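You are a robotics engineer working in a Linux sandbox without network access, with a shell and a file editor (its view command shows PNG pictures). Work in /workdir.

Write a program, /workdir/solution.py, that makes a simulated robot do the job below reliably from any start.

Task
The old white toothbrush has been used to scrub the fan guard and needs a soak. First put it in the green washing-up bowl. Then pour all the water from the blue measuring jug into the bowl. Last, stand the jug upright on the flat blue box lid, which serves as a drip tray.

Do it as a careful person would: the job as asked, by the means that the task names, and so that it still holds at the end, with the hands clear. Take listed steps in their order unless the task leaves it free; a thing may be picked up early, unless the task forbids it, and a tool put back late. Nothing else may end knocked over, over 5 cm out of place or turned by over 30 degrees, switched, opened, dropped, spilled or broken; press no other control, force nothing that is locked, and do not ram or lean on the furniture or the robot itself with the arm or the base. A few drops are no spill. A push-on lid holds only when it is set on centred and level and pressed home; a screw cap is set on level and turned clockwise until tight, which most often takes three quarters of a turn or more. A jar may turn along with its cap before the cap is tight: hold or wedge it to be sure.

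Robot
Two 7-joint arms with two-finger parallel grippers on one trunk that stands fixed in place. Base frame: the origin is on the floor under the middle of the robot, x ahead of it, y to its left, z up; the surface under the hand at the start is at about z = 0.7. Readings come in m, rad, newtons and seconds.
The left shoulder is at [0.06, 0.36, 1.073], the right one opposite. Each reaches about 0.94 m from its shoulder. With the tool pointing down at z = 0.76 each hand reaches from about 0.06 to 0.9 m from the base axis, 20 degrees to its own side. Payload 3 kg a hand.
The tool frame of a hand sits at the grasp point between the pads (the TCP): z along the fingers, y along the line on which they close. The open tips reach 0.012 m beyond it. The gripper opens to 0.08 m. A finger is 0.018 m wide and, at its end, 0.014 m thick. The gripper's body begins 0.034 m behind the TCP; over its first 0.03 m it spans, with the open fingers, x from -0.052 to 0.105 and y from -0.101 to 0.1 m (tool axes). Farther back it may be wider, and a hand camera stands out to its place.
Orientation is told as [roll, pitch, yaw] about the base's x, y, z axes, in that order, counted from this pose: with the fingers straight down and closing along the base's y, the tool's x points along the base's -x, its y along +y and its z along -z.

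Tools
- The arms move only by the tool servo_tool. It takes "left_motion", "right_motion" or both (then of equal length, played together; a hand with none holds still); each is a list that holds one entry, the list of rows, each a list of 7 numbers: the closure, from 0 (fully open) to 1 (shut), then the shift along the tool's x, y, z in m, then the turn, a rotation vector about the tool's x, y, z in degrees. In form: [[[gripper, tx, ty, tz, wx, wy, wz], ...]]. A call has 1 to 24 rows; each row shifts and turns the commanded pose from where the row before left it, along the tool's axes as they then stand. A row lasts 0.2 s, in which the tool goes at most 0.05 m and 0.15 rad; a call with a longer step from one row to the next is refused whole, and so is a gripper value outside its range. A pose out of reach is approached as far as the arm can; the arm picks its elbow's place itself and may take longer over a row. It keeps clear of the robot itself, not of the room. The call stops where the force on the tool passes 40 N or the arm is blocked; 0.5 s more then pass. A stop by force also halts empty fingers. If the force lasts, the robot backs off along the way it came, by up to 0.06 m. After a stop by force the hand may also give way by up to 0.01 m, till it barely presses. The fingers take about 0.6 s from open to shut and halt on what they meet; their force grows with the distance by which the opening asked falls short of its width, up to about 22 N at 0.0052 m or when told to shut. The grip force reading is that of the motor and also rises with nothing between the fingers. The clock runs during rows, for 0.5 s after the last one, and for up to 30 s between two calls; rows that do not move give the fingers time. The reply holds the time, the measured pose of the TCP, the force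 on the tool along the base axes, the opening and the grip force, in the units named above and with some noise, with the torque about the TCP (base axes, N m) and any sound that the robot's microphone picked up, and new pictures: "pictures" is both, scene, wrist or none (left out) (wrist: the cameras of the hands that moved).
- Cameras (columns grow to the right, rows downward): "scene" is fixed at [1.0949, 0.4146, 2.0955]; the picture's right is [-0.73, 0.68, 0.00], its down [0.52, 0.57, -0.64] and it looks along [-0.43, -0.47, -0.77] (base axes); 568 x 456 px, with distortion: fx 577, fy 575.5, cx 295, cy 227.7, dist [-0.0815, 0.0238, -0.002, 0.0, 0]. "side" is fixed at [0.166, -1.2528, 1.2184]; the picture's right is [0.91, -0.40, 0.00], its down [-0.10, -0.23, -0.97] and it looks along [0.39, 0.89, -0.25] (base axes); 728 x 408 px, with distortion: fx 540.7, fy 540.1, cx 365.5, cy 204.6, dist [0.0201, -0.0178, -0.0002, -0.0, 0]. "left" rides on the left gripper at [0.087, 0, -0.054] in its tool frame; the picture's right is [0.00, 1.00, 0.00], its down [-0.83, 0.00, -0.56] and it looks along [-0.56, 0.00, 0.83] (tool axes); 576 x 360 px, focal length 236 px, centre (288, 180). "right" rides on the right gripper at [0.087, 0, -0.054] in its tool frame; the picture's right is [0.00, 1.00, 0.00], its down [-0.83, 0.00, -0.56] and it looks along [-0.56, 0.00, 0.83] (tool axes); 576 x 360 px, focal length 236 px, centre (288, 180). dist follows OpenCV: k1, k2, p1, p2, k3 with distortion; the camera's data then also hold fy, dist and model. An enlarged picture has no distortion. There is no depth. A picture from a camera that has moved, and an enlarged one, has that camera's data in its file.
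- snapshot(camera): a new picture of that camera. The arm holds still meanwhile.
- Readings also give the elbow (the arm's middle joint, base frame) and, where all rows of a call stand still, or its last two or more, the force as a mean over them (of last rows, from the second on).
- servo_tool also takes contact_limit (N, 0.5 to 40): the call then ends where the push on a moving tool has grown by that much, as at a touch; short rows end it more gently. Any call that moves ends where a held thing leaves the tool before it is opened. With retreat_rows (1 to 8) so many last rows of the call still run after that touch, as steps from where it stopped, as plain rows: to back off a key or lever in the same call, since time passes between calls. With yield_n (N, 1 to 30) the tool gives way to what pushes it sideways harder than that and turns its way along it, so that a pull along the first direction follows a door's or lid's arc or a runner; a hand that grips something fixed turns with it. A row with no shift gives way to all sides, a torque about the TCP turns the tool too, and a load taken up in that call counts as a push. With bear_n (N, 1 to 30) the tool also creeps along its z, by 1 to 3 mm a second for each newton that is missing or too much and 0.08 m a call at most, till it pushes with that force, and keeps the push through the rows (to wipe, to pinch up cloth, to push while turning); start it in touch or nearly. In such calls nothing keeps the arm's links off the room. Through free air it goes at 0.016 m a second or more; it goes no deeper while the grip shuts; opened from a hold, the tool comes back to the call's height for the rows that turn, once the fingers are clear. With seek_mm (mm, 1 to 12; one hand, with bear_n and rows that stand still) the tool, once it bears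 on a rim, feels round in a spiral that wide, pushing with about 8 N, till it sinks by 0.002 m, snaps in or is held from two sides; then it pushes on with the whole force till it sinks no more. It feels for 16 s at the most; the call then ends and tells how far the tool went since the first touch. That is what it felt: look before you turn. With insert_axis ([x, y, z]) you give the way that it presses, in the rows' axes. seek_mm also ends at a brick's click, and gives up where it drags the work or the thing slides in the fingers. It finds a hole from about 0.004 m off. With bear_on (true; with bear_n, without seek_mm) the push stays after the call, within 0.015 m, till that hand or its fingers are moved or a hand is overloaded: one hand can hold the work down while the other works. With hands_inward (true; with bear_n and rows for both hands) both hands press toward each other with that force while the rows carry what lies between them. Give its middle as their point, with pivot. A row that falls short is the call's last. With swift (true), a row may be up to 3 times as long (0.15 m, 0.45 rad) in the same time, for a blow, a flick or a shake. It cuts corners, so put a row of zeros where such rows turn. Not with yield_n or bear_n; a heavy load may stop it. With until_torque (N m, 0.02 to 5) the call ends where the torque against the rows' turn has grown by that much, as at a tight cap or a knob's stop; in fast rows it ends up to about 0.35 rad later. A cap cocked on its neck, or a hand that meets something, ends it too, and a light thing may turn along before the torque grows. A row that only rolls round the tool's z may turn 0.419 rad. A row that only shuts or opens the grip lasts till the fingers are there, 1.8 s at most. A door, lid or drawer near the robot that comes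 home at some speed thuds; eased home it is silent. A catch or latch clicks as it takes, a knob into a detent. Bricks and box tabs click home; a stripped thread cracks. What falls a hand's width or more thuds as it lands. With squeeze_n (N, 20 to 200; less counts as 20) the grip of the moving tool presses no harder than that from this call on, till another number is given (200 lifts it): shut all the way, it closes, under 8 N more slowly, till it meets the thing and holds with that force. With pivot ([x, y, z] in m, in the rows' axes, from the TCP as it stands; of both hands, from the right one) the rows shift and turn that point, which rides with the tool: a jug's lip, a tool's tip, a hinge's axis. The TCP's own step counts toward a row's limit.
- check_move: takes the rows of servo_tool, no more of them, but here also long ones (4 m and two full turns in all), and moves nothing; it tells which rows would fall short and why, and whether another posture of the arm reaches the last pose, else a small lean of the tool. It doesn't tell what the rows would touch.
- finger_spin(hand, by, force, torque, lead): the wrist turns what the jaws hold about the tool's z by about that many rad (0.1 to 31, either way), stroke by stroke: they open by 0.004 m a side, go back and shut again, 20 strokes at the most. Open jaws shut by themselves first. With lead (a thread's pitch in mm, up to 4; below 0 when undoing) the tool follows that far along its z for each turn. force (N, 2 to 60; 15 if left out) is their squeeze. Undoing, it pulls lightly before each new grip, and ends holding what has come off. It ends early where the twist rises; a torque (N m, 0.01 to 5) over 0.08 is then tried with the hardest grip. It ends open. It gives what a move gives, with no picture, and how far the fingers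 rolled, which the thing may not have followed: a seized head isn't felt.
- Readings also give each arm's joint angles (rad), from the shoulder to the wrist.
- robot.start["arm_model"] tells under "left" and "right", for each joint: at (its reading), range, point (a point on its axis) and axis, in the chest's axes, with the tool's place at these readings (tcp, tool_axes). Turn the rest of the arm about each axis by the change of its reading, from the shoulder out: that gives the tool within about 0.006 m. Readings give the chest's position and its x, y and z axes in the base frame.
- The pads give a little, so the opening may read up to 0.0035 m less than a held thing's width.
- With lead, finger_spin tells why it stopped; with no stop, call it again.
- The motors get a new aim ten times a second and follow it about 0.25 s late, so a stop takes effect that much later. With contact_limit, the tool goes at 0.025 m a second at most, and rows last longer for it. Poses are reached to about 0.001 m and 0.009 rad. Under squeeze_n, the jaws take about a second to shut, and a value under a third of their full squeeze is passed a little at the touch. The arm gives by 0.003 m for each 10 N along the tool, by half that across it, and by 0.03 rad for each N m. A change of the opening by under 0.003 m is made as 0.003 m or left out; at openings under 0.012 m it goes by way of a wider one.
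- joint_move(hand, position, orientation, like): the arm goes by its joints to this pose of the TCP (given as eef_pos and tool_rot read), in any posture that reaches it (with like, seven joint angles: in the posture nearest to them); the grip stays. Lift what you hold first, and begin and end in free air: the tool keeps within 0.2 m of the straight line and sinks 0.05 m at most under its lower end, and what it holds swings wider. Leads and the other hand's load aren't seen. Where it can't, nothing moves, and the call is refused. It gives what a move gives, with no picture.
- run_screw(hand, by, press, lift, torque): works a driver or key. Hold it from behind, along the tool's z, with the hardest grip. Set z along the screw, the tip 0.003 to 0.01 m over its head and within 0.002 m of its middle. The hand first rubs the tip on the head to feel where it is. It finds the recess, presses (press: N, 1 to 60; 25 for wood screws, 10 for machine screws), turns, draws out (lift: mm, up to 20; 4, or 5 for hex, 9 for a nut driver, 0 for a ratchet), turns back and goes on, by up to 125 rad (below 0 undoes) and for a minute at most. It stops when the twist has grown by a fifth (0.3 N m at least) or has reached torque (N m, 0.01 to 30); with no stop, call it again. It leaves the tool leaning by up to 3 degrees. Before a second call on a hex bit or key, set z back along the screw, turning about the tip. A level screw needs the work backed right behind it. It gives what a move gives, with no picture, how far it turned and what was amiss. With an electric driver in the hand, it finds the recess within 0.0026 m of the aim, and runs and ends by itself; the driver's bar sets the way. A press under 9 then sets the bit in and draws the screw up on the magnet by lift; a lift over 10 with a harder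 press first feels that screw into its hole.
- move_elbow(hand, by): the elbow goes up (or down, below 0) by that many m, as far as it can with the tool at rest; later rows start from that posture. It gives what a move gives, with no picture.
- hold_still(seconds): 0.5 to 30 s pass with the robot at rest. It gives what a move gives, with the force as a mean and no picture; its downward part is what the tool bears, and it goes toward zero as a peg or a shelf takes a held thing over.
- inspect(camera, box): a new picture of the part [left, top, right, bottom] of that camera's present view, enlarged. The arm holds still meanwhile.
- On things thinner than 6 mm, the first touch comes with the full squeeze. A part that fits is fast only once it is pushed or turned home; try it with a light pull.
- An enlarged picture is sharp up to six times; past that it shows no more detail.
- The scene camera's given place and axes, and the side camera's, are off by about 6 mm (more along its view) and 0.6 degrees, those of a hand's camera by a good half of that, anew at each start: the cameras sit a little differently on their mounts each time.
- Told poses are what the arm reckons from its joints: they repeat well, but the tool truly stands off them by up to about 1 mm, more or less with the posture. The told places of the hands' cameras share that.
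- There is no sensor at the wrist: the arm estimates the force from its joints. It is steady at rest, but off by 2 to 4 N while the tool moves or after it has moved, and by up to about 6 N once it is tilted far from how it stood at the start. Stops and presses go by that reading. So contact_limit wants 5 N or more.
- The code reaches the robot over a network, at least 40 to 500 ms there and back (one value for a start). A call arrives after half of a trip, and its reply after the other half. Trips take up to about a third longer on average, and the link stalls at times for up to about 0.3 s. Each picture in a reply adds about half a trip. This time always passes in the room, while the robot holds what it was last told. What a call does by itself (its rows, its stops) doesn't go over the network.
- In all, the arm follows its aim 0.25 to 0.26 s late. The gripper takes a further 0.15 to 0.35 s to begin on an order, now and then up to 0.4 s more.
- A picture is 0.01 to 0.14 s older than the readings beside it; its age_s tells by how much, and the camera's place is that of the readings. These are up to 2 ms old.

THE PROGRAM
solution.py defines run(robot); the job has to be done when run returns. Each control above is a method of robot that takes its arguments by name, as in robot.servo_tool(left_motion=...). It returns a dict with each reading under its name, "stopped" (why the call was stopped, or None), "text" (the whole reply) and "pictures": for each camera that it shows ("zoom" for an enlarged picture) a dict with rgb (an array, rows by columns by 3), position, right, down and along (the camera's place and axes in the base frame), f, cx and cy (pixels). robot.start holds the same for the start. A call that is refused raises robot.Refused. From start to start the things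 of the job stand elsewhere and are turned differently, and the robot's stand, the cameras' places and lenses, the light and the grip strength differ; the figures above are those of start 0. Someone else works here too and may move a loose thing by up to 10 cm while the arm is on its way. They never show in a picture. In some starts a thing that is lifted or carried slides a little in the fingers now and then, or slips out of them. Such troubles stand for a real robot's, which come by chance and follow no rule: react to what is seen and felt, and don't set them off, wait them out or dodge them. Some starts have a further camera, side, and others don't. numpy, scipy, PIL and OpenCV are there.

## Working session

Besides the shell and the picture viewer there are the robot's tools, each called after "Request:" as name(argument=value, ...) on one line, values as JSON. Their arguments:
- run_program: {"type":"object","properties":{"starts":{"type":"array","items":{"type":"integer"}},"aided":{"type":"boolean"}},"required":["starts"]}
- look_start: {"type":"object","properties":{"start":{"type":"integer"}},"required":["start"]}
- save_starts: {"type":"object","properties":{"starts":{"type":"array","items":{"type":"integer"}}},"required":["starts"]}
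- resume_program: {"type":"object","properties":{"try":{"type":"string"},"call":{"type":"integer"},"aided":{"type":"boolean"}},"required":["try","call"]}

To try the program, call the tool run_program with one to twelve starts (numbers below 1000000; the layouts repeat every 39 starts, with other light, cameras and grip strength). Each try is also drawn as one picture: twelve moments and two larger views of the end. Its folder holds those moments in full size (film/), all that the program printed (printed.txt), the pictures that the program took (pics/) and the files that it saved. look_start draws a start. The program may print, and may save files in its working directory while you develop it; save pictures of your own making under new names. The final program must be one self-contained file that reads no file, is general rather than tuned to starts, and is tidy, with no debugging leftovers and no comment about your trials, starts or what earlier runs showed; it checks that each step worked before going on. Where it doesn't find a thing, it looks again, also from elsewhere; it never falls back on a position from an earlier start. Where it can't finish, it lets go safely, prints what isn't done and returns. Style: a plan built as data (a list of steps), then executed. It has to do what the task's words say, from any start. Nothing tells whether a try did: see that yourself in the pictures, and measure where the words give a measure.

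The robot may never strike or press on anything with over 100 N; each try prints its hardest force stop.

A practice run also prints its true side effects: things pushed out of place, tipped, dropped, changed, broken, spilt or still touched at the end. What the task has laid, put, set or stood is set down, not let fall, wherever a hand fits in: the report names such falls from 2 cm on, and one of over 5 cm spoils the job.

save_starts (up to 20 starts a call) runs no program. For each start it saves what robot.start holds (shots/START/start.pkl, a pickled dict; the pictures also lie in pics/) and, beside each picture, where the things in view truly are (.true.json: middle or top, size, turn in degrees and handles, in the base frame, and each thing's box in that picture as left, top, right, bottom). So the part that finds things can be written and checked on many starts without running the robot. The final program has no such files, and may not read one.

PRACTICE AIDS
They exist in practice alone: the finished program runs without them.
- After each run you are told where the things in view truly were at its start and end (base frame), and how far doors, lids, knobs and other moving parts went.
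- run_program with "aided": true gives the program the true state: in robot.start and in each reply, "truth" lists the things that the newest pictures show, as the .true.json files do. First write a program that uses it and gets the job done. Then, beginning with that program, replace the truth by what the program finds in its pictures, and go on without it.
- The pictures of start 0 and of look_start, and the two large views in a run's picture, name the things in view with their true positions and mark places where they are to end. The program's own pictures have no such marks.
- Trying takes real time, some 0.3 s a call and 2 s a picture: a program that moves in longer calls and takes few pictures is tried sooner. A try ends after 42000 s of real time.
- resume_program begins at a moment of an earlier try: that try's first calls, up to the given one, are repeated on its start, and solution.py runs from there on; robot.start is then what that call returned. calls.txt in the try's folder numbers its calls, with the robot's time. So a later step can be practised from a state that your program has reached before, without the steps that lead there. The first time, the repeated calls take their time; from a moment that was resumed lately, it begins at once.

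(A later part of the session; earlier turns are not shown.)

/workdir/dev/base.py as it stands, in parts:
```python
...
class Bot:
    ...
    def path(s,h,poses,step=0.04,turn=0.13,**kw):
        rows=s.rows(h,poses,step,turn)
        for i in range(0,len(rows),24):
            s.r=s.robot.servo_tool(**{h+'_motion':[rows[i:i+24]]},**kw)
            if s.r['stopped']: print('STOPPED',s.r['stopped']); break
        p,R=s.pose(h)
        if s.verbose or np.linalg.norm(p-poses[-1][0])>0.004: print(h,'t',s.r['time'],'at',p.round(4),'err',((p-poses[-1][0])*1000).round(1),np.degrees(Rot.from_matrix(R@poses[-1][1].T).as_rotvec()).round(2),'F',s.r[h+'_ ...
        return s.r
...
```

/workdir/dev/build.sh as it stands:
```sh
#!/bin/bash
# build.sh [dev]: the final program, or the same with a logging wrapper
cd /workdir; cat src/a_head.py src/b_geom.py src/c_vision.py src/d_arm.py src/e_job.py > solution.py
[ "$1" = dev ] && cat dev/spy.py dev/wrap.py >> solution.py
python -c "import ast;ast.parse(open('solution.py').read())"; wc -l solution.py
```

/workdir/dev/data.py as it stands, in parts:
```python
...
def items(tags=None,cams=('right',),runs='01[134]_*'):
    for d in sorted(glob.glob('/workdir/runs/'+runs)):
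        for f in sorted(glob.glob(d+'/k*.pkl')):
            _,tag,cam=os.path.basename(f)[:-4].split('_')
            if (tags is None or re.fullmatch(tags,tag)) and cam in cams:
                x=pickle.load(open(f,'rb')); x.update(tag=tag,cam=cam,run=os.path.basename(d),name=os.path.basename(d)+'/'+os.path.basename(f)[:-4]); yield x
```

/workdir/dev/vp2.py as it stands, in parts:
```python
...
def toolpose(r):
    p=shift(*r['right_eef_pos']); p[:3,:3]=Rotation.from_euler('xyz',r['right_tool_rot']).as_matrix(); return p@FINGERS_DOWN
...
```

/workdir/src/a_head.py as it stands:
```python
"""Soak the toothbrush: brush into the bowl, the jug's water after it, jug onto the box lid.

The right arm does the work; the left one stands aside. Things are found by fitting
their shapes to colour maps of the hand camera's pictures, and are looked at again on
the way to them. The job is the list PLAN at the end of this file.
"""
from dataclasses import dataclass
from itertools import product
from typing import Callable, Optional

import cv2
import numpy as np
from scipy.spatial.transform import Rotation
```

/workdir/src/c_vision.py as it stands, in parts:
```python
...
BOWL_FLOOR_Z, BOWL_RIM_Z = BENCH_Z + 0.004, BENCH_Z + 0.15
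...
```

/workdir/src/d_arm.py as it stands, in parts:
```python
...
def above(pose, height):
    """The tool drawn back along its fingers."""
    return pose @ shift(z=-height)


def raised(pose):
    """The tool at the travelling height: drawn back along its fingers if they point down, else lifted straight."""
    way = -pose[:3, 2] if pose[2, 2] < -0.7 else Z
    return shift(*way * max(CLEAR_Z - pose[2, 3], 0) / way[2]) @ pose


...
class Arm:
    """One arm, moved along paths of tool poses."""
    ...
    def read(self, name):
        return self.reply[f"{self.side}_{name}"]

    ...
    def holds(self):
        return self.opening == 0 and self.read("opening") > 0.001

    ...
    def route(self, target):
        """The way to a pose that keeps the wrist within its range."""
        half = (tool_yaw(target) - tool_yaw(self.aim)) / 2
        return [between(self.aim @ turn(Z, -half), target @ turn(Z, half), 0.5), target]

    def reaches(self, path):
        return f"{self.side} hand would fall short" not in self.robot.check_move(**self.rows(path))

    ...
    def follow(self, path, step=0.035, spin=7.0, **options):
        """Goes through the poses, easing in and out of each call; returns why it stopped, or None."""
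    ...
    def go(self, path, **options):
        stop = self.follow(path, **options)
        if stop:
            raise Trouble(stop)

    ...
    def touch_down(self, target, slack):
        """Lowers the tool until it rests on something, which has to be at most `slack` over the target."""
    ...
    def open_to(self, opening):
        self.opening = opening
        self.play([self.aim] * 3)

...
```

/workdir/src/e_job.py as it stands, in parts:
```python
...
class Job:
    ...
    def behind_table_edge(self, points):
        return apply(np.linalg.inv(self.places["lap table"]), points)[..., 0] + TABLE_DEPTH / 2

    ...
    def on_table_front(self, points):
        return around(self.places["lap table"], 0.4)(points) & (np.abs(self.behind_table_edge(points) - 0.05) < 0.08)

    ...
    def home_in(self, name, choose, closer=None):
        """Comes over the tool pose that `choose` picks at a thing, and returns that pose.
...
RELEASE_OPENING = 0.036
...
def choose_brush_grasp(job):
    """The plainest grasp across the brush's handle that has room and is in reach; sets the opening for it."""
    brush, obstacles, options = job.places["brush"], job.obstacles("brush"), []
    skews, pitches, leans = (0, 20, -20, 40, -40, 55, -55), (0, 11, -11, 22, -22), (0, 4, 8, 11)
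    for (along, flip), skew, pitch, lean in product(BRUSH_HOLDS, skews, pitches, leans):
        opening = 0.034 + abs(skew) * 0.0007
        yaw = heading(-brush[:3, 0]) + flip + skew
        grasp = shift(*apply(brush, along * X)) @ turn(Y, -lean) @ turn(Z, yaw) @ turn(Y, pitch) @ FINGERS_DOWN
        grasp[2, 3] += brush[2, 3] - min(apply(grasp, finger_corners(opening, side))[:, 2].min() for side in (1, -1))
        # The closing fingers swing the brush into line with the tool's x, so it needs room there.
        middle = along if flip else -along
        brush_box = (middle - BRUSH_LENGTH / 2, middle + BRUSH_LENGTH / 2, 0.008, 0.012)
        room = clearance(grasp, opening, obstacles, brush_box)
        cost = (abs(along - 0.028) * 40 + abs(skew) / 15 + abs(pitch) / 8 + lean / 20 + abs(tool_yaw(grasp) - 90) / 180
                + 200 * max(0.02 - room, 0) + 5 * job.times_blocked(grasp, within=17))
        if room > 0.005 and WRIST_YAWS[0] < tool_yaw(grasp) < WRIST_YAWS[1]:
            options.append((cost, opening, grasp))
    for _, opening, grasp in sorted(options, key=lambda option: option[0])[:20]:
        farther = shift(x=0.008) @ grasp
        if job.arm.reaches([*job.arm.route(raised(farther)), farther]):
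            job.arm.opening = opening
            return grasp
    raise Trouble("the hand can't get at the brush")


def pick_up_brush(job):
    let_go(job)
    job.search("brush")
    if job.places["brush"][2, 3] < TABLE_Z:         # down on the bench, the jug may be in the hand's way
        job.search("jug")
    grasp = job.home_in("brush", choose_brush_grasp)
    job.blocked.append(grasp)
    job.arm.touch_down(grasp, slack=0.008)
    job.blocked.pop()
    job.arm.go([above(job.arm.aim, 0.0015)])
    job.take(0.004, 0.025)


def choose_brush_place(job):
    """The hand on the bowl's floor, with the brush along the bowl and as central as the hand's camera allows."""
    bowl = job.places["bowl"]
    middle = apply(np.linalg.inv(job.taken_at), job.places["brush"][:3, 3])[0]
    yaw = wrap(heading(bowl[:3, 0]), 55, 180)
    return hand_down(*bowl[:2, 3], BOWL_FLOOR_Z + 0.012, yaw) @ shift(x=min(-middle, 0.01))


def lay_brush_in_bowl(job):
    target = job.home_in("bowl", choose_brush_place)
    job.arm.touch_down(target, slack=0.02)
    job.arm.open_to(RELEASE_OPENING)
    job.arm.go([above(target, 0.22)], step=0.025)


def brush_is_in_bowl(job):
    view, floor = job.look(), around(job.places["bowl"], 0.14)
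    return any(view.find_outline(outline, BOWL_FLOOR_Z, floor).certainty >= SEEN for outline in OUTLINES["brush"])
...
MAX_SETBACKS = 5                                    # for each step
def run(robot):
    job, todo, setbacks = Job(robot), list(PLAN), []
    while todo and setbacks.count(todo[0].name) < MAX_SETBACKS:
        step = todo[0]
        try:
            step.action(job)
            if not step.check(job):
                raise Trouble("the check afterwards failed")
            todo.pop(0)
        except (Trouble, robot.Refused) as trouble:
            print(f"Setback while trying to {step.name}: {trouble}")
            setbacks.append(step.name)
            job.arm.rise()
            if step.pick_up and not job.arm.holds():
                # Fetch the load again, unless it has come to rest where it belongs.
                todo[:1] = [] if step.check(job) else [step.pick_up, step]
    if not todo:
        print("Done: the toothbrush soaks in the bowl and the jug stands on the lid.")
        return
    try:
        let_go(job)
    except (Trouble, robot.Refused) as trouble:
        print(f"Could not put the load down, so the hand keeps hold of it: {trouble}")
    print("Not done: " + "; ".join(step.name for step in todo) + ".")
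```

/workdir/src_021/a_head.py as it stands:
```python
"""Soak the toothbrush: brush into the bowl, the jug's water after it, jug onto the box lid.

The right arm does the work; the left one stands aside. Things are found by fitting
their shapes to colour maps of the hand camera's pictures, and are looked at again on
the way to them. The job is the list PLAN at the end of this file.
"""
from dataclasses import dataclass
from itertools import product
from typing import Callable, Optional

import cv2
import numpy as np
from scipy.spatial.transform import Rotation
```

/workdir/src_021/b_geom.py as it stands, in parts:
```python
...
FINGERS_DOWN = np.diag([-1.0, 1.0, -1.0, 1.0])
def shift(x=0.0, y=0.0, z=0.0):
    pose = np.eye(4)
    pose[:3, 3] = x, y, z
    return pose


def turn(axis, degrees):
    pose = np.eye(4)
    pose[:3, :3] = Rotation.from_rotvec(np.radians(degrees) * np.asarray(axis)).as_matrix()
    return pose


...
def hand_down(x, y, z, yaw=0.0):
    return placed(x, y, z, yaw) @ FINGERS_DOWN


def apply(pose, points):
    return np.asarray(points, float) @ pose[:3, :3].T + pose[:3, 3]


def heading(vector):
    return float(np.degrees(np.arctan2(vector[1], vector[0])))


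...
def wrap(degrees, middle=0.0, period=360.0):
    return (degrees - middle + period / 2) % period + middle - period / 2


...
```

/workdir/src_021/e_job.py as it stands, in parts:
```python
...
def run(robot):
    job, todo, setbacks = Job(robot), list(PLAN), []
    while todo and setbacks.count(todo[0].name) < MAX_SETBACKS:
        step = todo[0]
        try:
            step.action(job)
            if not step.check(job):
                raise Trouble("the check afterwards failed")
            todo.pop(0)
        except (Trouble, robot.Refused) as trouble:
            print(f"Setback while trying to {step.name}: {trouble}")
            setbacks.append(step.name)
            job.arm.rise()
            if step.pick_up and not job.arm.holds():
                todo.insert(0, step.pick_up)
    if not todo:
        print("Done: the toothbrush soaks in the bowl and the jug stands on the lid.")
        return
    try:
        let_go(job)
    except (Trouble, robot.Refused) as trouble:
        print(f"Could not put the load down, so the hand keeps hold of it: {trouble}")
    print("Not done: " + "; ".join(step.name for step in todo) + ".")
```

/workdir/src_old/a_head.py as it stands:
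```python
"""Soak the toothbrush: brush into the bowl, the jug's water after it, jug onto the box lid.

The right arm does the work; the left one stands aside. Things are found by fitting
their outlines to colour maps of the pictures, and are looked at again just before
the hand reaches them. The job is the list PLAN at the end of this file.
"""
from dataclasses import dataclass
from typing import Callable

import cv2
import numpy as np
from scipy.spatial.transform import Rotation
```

Request:
resume_program(try="028_start121", call=38, aided=true)

```text
start 121: the program ran to its end; ended at 97 s after 1 calls; force stops 0; side effects: spilled 7 ml or g; something was spilt; picture: runs/033_start121/film.png
truly, at the start (base frame, m): old toothbrush middle [0.748, -0.392, 0.963], turned -85.0 degrees; washing up bowl middle [0.42, -0.58, 0.775], turned -90.0 degrees; measuring jug middle [0.546, -0.24, 0.772], turned -21.0 degrees; box lid middle [0.344, 0.086, 0.712], turned -94.0 degrees
truly, at the end (base frame, m): old toothbrush middle [0.42, -0.557, 0.718], turned -89.0 degrees; washing up bowl middle [0.42, -0.58, 0.775], turned -90.0 degrees; measuring jug middle [0.568, -0.274, 0.772], turned -16.0 degrees; box lid middle [0.344, 0.086, 0.712], turned -94.0 degrees; motor shaft middle [0.902, -0.353, 1.02], turned to 0.0 degrees (shut 0.0, open 360.0); folding lap table middle [0.9, -0.2, 0.932], turned -86.0 degrees; large white rear guard middle [0.956, -0.171, 1.048], turned -67.0 degrees; green pull ring middle [0.924, -0.074, 0.954], turned -58.0 degrees
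truly, parts that move: motor shaft turns from 0 (shut) to 360 (open) degrees: 0 at the start, 0 to 0 on the way, 0 at the end; right leg of the lap table turns from 0 (shut) to 97 (open) degrees: -0 at the start, -0 to -0 on the way, -0 at the end
old toothbrush [0.42, -0.557, 0.718] -89.0 0 in tool [ 0.2902 -0.1143  0.3423]
measuring jug [0.568, -0.274, 0.772] -16.0 0 in tool [-0.0056  0.0061  0.2881]
[0.5673, -0.2818, 1.0601] [-0.002, 0.0, 0.702] [0.1, -0.7, -1.4] 0.0 26.6
```

```bash
cd /workdir && cat > dev/pinch.py <<'E'
import sys; sys.path.insert(0,'/workdir/dev')
from vp2 import *
for d in sorted(glob.glob('/workdir/runs/0*')):
    r=os.path.basename(d)
    if not '018'<=r[:3]<='027': continue
    x=next(items('laybrushinbowl',runs=r),None)
    if not x: continue
    t=x['T']['old toothbrush']; P=toolpose(x['r']); b=apply(np.linalg.inv(P),t['centre'])
    log=re.findall(r'take\(y-?\d+,l\d+\)',open(d+'/printed.txt').read())
    print(r,log,'tilt',t['tilt'],np.round(b*1000,1),x['r']['right_opening'],x['r']['right_grip_force'])
E
python dev/pinch.py
cat src/a_head.py src/b_geom.py src/c_vision.py src/d_arm.py > solution.py && cat >> solution.py <<'E'

def run(robot):
    a=Arm(robot,'right'); a.go([hand_down(0.66,-0.45,1.2)])
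    for y in (-0.42,-0.52):
        for z in (0.962,1.0,1.06):
            o=[]
            for lean in (0,4,8):
                lo,hi=0.78,0.95
                for _ in range(6):
                    x=(lo+hi)/2; g=shift(x,y,z)@turn(Y,-lean)@turn(Z,95)@FINGERS_DOWN
                    if a.reaches([*a.route(shift(-0.06,0,0.03)@g),g]): lo=x
                    else: hi=x
                o.append(round(lo,3))
            print(y,z,o)
E
```

```text
018_start11 [] tilt 0 [-37.5   0.7  -0.3] 0.0114 45.0
018_start21 [] tilt 0 [-26.8   0.5  -0.1] 0.0116 33.0
018_start8 [] tilt 0 [-32.7   0.1  -1.4] 0.0115 31.8
019_start15 [] tilt 0 [-28.3  -0.4  -0.6] 0.0115 40.0
019_start6 [] tilt 4 [-31.1  -0.1   2.3] 0.0115 43.9
020_start56 ['take(y95,l0)'] tilt 0 [-27.4  -0.4  -0.2] 0.0117 24.8
020_start57 ['take(y94,l0)', 'take(y94,l0)'] tilt 4 [-36.4   0.2   4.1] 0.0116 30.2
020_start58 ['take(y95,l0)'] tilt 0 [-29.5   0.7  -0.4] 0.0115 42.9
020_start62 ['take(y95,l4)'] tilt 3 [-32.5  -0.1   2.2] 0.0115 37.7
020_start63 ['take(y95,l8)'] tilt 5 [-25.8  -0.4   4. ] 0.0112 42.0
020_start64 ['take(y95,l0)'] tilt 0 [-29.2  -1.3  -0.4] 0.0116 30.7
020_start65 ['take(y94,l8)', 'take(y90,l8)'] tilt 6 [-28.5  -0.1   4.3] 0.0113 37.7
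020_start66 ['take(y95,l0)'] tilt 0 [-39.1  -0.4   0.2] 0.0116 29.9
020_start68 ['take(y94,l0)'] tilt 0 [-32.8   0.4  -1.2] 0.0115 34.7
020_start69 ['take(y94,l0)'] tilt 3 [-32.6   0.1   1.4] 0.0115 43.8
020_start70 ['take(y94,l8)'] tilt 5 [-26.8  -0.7   4.4] 0.0112 38.6
020_start71 ['take(y94,l0)'] tilt 2 [-32.5  -0.4   1.3] 0.0115 28.4
021_start62 ['take(y94,l4)'] tilt 3 [-30.7  -0.3   3. ] 0.0115 38.2
021_start63 ['take(y95,l8)'] tilt 4 [-25.2  -0.5   4.7] 0.0112 41.8
021_start69 ['take(y94,l0)'] tilt 3 [-32.8  -0.3   2.4] 0.0115 44.1
021_start72 ['take(y95,l0)'] tilt 0 [-30.7   0.7   0.5] 0.0116 28.2
021_start73 ['take(y95,l0)'] tilt 0 [-24.7   0.3  -0.8] 0.0116 29.7
021_start74 ['take(y95,l0)'] tilt 0 [-25.5   0.4  -1.3] 0.0116 27.2
021_start75 ['take(y95,l0)'] tilt 0 [-26.3   0.   -0.5] 0.0118 21.9
021_start76 ['take(y95,l0)'] tilt 0 [-26.2   0.2  -0.3] 0.0118 24.1
021_start77 ['take(y94,l4)'] tilt 3 [-38.3  -0.1   1.6] 0.0115 44.9
026_start69 ['take(y127,l11)', 'take(y139,l21)', 'take(y132,l20)'] tilt 90 [-34.3   8.3   3.7] 0.009 44.0
027_start72 ['take(y10,l30)'] tilt 91 [-3.3 -8.3 14.2] 0.0094 27.7
```

Request:
resume_program(try="028_start143", call=10)

```text
start 143: the program ran to its end; ended at 54 s after 109 calls; force stops 0; side effects: none; picture: runs/034_start143/film.png
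truly, at the start (base frame, m): old toothbrush middle [0.848, -0.442, 0.963], turned -85.0 degrees; washing up bowl middle [0.596, -0.595, 0.775], turned -2.0 degrees; measuring jug middle [0.417, -0.243, 0.772], turned -173.0 degrees; box lid middle [0.519, 0.064, 0.712], turned 85.0 degrees
truly, at the end (base frame, m): old toothbrush middle [0.848, -0.442, 0.963], turned -85.0 degrees; washing up bowl middle [0.596, -0.595, 0.775], turned -2.0 degrees; measuring jug middle [0.417, -0.243, 0.772], turned -173.0 degrees; box lid middle [0.519, 0.064, 0.712], turned 85.0 degrees; motor shaft middle [1.002, -0.403, 1.02], turned to 0.0 degrees (shut 0.0, open 360.0)
truly, parts that move: motor shaft turns from 0 (shut) to 360 (open) degrees: 0 at the start, 0 to 0 on the way, 0 at the end
-0.42 0.962 [0.86, 0.876, 0.889]
-0.42 1.0 [0.854, 0.868, 0.884]
-0.42 1.06 [0.838, 0.854, 0.873]
-0.52 0.962 [0.846, 0.862, 0.876]
-0.52 1.0 [0.841, 0.854, 0.87]
-0.52 1.06 [0.825, 0.841, 0.857]
```

```bash
cd /workdir && python - <<'E'
def sub(p,*pairs):
    s=open(p).read()
    for a,b in pairs:
        assert s.count(a)==1,(p,a); s=s.replace(a,b)
    open(p,'w').write(s)
sub('src/e_job.py',
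('''(np.abs(self.behind_table_edge(points) - 0.05) < 0.08)''','''(np.abs(self.behind_table_edge(points) - 0.08) < 0.11)'''),
('''        farther = shift(x=0.008) @ grasp
        if job.arm.reaches([*job.arm.route(raised(farther)), farther]):
''','''        if job.arm.reaches([*job.arm.route(raised(grasp)), shift(x=0.01) @ grasp]):
'''),
('''    job.arm.go([above(job.arm.aim, 0.0015)])
''',''),
('''def choose_brush_place(job):
    """The hand on the bowl's floor, with the brush along the bowl and as central as the hand's camera allows."""
    bowl = job.places["bowl"]
    middle = apply(np.linalg.inv(job.taken_at), job.places["brush"][:3, 3])[0]
    yaw = wrap(heading(bowl[:3, 0]), 55, 180)
    return hand_down(*bowl[:2, 3], BOWL_FLOOR_Z + 0.012, yaw) @ shift(x=min(-middle, 0.01))


def lay_brush_in_bowl(job):
    target = job.home_in("bowl", choose_brush_place)
    job.arm.touch_down(target, slack=0.02)
    job.arm.open_to(RELEASE_OPENING)
    job.arm.go([above(target, 0.22)], step=0.025)


def brush_is_in_bowl(job):
''','''def over_bowl(job, z):
    bowl = job.places["bowl"]
    return hand_down(*bowl[:2, 3], z, wrap(heading(bowl[:3, 0]), 55, 180))


def choose_brush_place(job):
    """The hand on the bowl's floor, with the brush along the bowl and as central as the hand's camera allows."""
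    middle = apply(np.linalg.inv(job.taken_at), job.places["brush"][:3, 3])[0]
    return over_bowl(job, BOWL_FLOOR_Z + 0.012) @ shift(x=min(-middle, 0.01))


def lay_brush_in_bowl(job):
    job.arm.touch_down(job.home_in("bowl", choose_brush_place), slack=0.02)
    job.arm.open_to(RELEASE_OPENING)


def brush_is_in_bowl(job):
    job.arm.follow(job.arm.route(over_bowl(job, BOWL_RIM_Z + 0.09)), step=0.025)
'''),
('''                # Fetch the load again, unless it has come to rest where it belongs.
                todo[:1] = [] if step.check(job) else [step.pick_up, step]
''','''                todo.insert(0, step.pick_up)
            elif setbacks.count(step.name) == MAX_SETBACKS and has_fallen_into_place(job, todo):
                print(f"Could not {step.name} again to set it down, but it lies where it belongs and is left there.")
                del todo[:2]
'''),
('''def run(robot):
''','''def has_fallen_into_place(job, todo):
    """Tells whether the next step is a pick-up whose load is already where the step after it would put it."""
    return len(todo) > 1 and todo[1].pick_up is todo[0] and not job.arm.holds() and todo[1].check(job)


def run(robot):
'''))
E
dev/build.sh dev; awk 'length>120 {print FILENAME": "FNR}' src/*.py
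```

```text
892 solution.py
```

Request:
run_program(starts=[143,63,65,124], aided=true)

```text
start 143: the program ran to its end; ended at 184 s after 62 calls; force stops 0; side effects: none; picture: runs/035_start143/film.png
truly, at the start (base frame, m): old toothbrush middle [0.848, -0.442, 0.963], turned -85.0 degrees; washing up bowl middle [0.596, -0.595, 0.775], turned -2.0 degrees; measuring jug middle [0.417, -0.243, 0.772], turned -173.0 degrees; box lid middle [0.519, 0.064, 0.712], turned 85.0 degrees
truly, at the end (base frame, m): old toothbrush middle [0.618, -0.613, 0.719], turned -150.0 degrees; washing up bowl middle [0.596, -0.595, 0.775], turned -2.0 degrees; measuring jug middle [0.515, 0.047, 0.792], turned -136.0 degrees; box lid middle [0.519, 0.064, 0.712], turned 85.0 degrees; fifth rim clip of the small front guard middle [0.806, 0.096, 0.779], turned to 70.0 degrees (shut 0.0, open 70.0)
truly, parts that move: motor shaft turns from 0 (shut) to 360 (open) degrees: 0 at the start, 0 to 0 on the way, -0 at the end; right leg of the lap table turns from 0 (shut) to 97 (open) degrees: -0 at the start, -0 to -0 on the way, -0 at the end; fourth rim clip of the large front guard turns from 0 (shut) to 70 (open) degrees: 70 at the start, 70 to 70 on the way, 70 at the end; fifth rim clip of the small front guard turns from 0 (shut) to 70 (open) degrees: 70 at the start, 70 to 70 on the way, 70 at the end; fourth rim clip of the small front guard turns from 0 (shut) to 70 (open) degrees: 70 at the start, 70 to 70 on the way, 70 at the end
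Done: the toothbrush soaks in the bowl and the jug stands on the lid.
  t-0 take(y95,l4) o11.7 t+4 take(y67,l0,p-30) o3.6 w4.7 w0.1 t+2

start 63: the program ran to its end; ended at 198 s after 71 calls; force stops 0; side effects: none; picture: runs/035_start63/film.png
truly, at the start (base frame, m): old toothbrush middle [0.848, -0.392, 0.963], turned -85.0 degrees; washing up bowl middle [0.52, -0.58, 0.775], turned -90.0 degrees; measuring jug middle [0.644, -0.175, 0.772], turned -125.0 degrees; box lid middle [0.462, 0.18, 0.712], turned -82.0 degrees
truly, at the end (base frame, m): old toothbrush middle [0.513, -0.53, 0.719], turned -134.0 degrees; washing up bowl middle [0.52, -0.58, 0.775], turned -90.0 degrees; measuring jug middle [0.444, 0.167, 0.792], turned -127.0 degrees; box lid middle [0.462, 0.18, 0.712], turned -82.0 degrees
truly, parts that move: motor shaft turns from 0 (shut) to 360 (open) degrees: 0 at the start, 0 to 0 on the way, 0 at the end; right leg of the lap table turns from 0 (shut) to 97 (open) degrees: -0 at the start, -0 to -0 on the way, -0 at the end; fourth rim clip of the large front guard turns from 0 (shut) to 70 (open) degrees: 70 at the start, 70 to 70 on the way, 70 at the end; fifth rim clip of the small front guard turns from 0 (shut) to 70 (open) degrees: 70 at the start, 70 to 70 on the way, 70 at the end; left leg of the lap table turns from 0 (shut) to 97 (open) degrees: -0 at the start, -0 to -0 on the way, -0 at the end; fourth rim clip of the small front guard turns from 0 (shut) to 70 (open) degrees: 70 at the start, 70 to 70 on the way, 70 at the end
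  see k8 jug 1.13 err -9 6 1
  see k9 jug 0.79 err -12 2 -7
  see k12 jug 1.80 err -5 -6 6
Done: the toothbrush soaks in the bowl and the jug stands on the lid.
  t-0 take(y96,l4) o11.5 t+3 take(y1,l0,p30) o2.8 w6.8 w1.4 t-2

start 65: the program ran to its end; ended at 251 s after 89 calls; force stops 0; side effects: none; picture: runs/035_start65/film.png
truly, at the start (base frame, m): old toothbrush middle [0.848, -0.442, 0.963], turned -85.0 degrees; washing up bowl middle [0.596, -0.595, 0.775], turned -2.0 degrees; measuring jug middle [0.417, -0.243, 0.772], turned -173.0 degrees; box lid middle [0.519, 0.064, 0.712], turned 85.0 degrees
truly, at the end (base frame, m): old toothbrush middle [0.622, -0.633, 0.71], turned -158.0 degrees; washing up bowl middle [0.596, -0.595, 0.775], turned -2.0 degrees; measuring jug middle [0.513, 0.067, 0.792], turned -136.0 degrees; box lid middle [0.519, 0.064, 0.712], turned 85.0 degrees; fifth rim clip of the small front guard middle [0.806, 0.096, 0.779], turned to 70.0 degrees (shut 0.0, open 70.0)
truly, parts that move: motor shaft turns from 0 (shut) to 360 (open) degrees: 0 at the start, 0 to 0 on the way, 0 at the end; right leg of the lap table turns from 0 (shut) to 97 (open) degrees: -0 at the start, -0 to -0 on the way, -0 at the end; fifth rim clip of the small front guard turns from 0 (shut) to 70 (open) degrees: 70 at the start, 70 to 70 on the way, 70 at the end; fourth rim clip of the small front guard turns from 0 (shut) to 70 (open) degrees: 70 at the start, 70 to 70 on the way, 70 at the end
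  STOP pickupbrush 36.1 stopped in row 10 (right hand): the held thing left the tool; the commanded pose is now the measured [0.8485, -0.4665, 1.024]
Setback while trying to pick up the toothbrush: stopped in row 10 (right hand): the held thing left the tool; the commanded pose is now the measured one
  see k5 brush 1.22 err -2 -3 -1
  see k6 brush 1.25 err -11 -1 -2
  see k7 brush 1.11 err 1 -2 -0
  see k8 brush 0.64 err 267 -288 82
  see k9 brush 0.89 err -247 10 -3
  see k10 brush 0.75 err -151 33 -141
  see k11 brush 0.82 err -1 -7 0
  see k12 brush 1.18 err -2 -7 0
Done: the toothbrush soaks in the bowl and the jug stands on the lid.
  t-0 take(y95,l4) t-1 take(y90,l8) o9.4 t+5 take(y65,l0,p-30) o2.9 w5.5 w0.1 t+0

start 124: the program ran to its end; ended at 186 s after 66 calls; force stops 0; side effects: none; picture: runs/035_start124/film.png
truly, at the start (base frame, m): old toothbrush middle [0.848, -0.491, 0.963], turned -85.0 degrees; washing up bowl middle [0.52, -0.68, 0.775], turned -90.0 degrees; measuring jug middle [0.404, -0.395, 0.772], turned -12.0 degrees; box lid middle [0.473, 0.074, 0.712], turned 79.0 degrees
truly, at the end (base frame, m): old toothbrush middle [0.51, -0.64, 0.719], turned -106.0 degrees; washing up bowl middle [0.52, -0.68, 0.775], turned -90.0 degrees; measuring jug middle [0.462, 0.083, 0.792], turned 156.0 degrees; box lid middle [0.473, 0.074, 0.712], turned 79.0 degrees
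truly, parts that move: motor shaft turns from 0 (shut) to 360 (open) degrees: 0 at the start, 0 to 0 on the way, 0 at the end; right leg of the lap table turns from 0 (shut) to 97 (open) degrees: -0 at the start, -0 to -0 on the way, -0 at the end; fifth rim clip of the small front guard turns from 0 (shut) to 70 (open) degrees: 70 at the start, 70 to 70 on the way, 70 at the end; fourth rim clip of the small front guard turns from 0 (shut) to 70 (open) degrees: 70 at the start, 70 to 70 on the way, 70 at the end
Setback while trying to lay the toothbrush in the bowl: the arm fell short of its aim
Done: the toothbrush soaks in the bowl and the jug stands on the lid.
  t-0 take(y94,l4) o11.5 t+3 take(y-73,l0,p30) o2.9 w7.1 w2.0 t-1
```

```bash
cd /workdir && sed -i "s/if not '018'<=r\[:3\]<='027'/if not sys.argv[1]<=r[:3]/" dev/pinch.py && python dev/pinch.py 035
```

```text
035_start124 ['take(y94,l4)'] tilt 2 [-27.9  -0.2   0.4] 0.0115 39.6
035_start143 ['take(y95,l4)'] tilt 2 [-34.2   0.5   1.9] 0.0114 31.7
035_start63 ['take(y96,l4)'] tilt 1 [-25.5   0.6   0.7] 0.0115 42.0
035_start65 ['take(y95,l4)', 'take(y90,l8)'] tilt 88 [-25.2  -8.4  10.3] 0.0094 38.1
```

```bash
cd /workdir && dev/build.sh && wc -l solution.py && cat src/a_head.py src/d_arm.py
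```

```text
835 solution.py
835 solution.py
"""Soak the toothbrush: brush into the bowl, the jug's water after it, jug onto the box lid.

The right arm does the work; the left one stands aside. Things are found by fitting
their shapes to colour maps of the hand camera's pictures, and are looked at again on
the way to them. The job is the list PLAN at the end of this file.
"""
from dataclasses import dataclass
from itertools import product
from typing import Callable, Optional

import cv2
import numpy as np
from scipy.spatial.transform import Rotation

# ---------------------------------------------------------------- motion

MAX_ROWS = 24
FULL_OPENING = 0.08
SHOULDER = np.array([0.06, -0.36])
WRIST_YAWS = (-100, 190)                            # the yaws that the right hand can take, fingers down
CLEAR_Z = TABLE_Z + 0.11                            # the hand travels at this height or above
GENTLY = {"step": 0.018, "spin": 5.0}               # metres and degrees a row
GUARDED = {"step": 0.02, "contact_limit": 10}
# The hand's body, camera and wrist in the tool frame: least x, most x, half width in y, front z.
HAND_BOXES = [(-0.03, 0.03, 0.103, -0.034), (-0.054, 0.112, 0.02, -0.04), (-0.046, 0.046, 0.09, -0.095)]


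class Trouble(Exception):
    """A step did not go as planned."""


def tool_yaw(pose):
    return wrap(heading(-pose[:3, 0]), np.mean(WRIST_YAWS))


def above(pose, height):
    """The tool drawn back along its fingers."""
    return pose @ shift(z=-height)


def raised(pose):
    """The tool at the travelling height: drawn back along its fingers if they point down, else lifted straight."""
    way = -pose[:3, 2] if pose[2, 2] < -0.7 else Z
    return shift(*way * max(CLEAR_Z - pose[2, 3], 0) / way[2]) @ pose


def finger_corners(opening, side):
    outline = [(-0.002, 0.012), (0.015, 0.012), (0.03, -0.034), (0.008, -0.034), (-0.002, -0.014)]
    return np.array([[x, side * (opening / 2 + y), z] for x in (-0.01, 0.01) for y, z in outline])


def clearance(tool, opening, obstacles, *load):
    """How near the obstacle points are to the boxes of the hand and its load, or to the space behind these."""
    x, y, z = apply(np.linalg.inv(tool), obstacles).T
    gaps = [[np.maximum(low - x, x - high), np.abs(y) - half, z - front]
            for low, high, half, front in [(-0.01, 0.01, opening / 2 + 0.026, 0.012), *HAND_BOXES, *load]]
    return np.linalg.norm(np.maximum(gaps, 0), axis=1).min(initial=1.0)


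class Arm:
    """One arm, moved along paths of tool poses."""

    def __init__(self, robot, side):
        self.robot, self.side = robot, side
        self.reply = robot.start
        self.aim = self.pose
        self.opening = FULL_OPENING                 # as asked for in the next rows

    def read(self, name):
        return self.reply[f"{self.side}_{name}"]

    @property
    def pose(self):
        pose = shift(*self.read("eef_pos"))
        pose[:3, :3] = Rotation.from_euler("xyz", self.read("tool_rot")).as_matrix()
        return pose @ FINGERS_DOWN

    def holds(self):
        return self.opening == 0 and self.read("opening") > 0.001

    def rows(self, poses):
        rows = []
        for last, pose in zip([self.aim, *poses], poses):
            move, spin = difference(last, pose)
            rows.append(np.r_[1 - self.opening / FULL_OPENING, last[:3, :3].T @ move, np.degrees(spin)].tolist())
        return {f"{self.side}_motion": [rows]}

    def route(self, target):
        """The way to a pose that keeps the wrist within its range."""
        half = (tool_yaw(target) - tool_yaw(self.aim)) / 2
        return [between(self.aim @ turn(Z, -half), target @ turn(Z, half), 0.5), target]

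    def reaches(self, path):
        return f"{self.side} hand would fall short" not in self.robot.check_move(**self.rows(path))

    def play(self, poses, **options):
        """Runs one call; returns why it ended early, or None."""
        self.reply = self.robot.servo_tool(**self.rows(poses), **options)
        move, spin = difference(self.pose, poses[-1])
        stop = self.reply["stopped"]
        if not stop and (np.linalg.norm(move) > 0.012 or np.linalg.norm(spin) > 0.08):
            stop = "the arm fell short of its aim"
        self.aim = self.pose if stop else poses[-1]
        return stop

    def follow(self, path, step=0.035, spin=7.0, **options):
        """Goes through the poses, easing in and out of each call; returns why it stopped, or None."""
        path = [self.aim, *path]
        gaps = [difference(a, b) for a, b in zip(path, path[1:])]
        marks = np.cumsum([0] + [max(np.linalg.norm(move) / step, np.degrees(np.linalg.norm(angle)) / spin, 1e-6)
                                 for move, angle in gaps])
        calls = int(np.ceil(marks[-1] / (MAX_ROWS - 3)))
        count = int(np.ceil(marks[-1] / calls)) + 3
        pace = np.minimum(np.minimum(np.arange(1, count + 1), np.arange(count, 0, -1)), 4)
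        for call in range(calls):
            places = np.interp((call + np.cumsum(pace) / pace.sum()) * marks[-1] / calls, marks, range(len(path)))
            legs = np.minimum(places.astype(int), len(gaps) - 1)
            poses = [between(path[leg], path[leg + 1], place - leg) for leg, place in zip(legs, places)]
            stop = self.play(poses, **options)
            if stop:
                return stop
        return None

    def go(self, path, **options):
        stop = self.follow(path, **options)
        if stop:
            raise Trouble(stop)

    def rise(self, step=0.025):
        """Draws back to the travelling height; returns why it stopped well short of it, or None."""
        stop = self.follow([raised(self.aim)], step=step)
        return stop if self.pose[2, 3] < CLEAR_Z - 0.03 else None

    def touch_down(self, target, slack):
        """Lowers the tool until it rests on something, which has to be at most `slack` over the target."""
        self.follow([above(target, slack + 0.005)], **GUARDED)
        height = np.inf
        while self.pose[2, 3] > target[2, 3] + 0.006 and self.pose[2, 3] < height - 0.002:
            height = self.pose[2, 3]
            if not self.follow([above(target, -0.012)], step=0.004, contact_limit=7):
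                raise Trouble("the hand felt nothing under it")
        if self.pose[2, 3] > target[2, 3] + slack:
            raise Trouble("something is in the hand's way")

    def open_to(self, opening):
        self.opening = opening
        self.play([self.aim] * 3)

    def wait(self, seconds):
        """Holds still; returns the weight that the hand bears."""
        self.reply = self.robot.hold_still(seconds=seconds)
        return -self.read("ft_force")[2]

    def weigh(self):
        """The weight borne, read after a short descent so that the joints' friction is alike each time."""
        self.go([shift(z=0.02) @ self.aim, self.aim], step=0.008)
        return self.wait(1.0)
```

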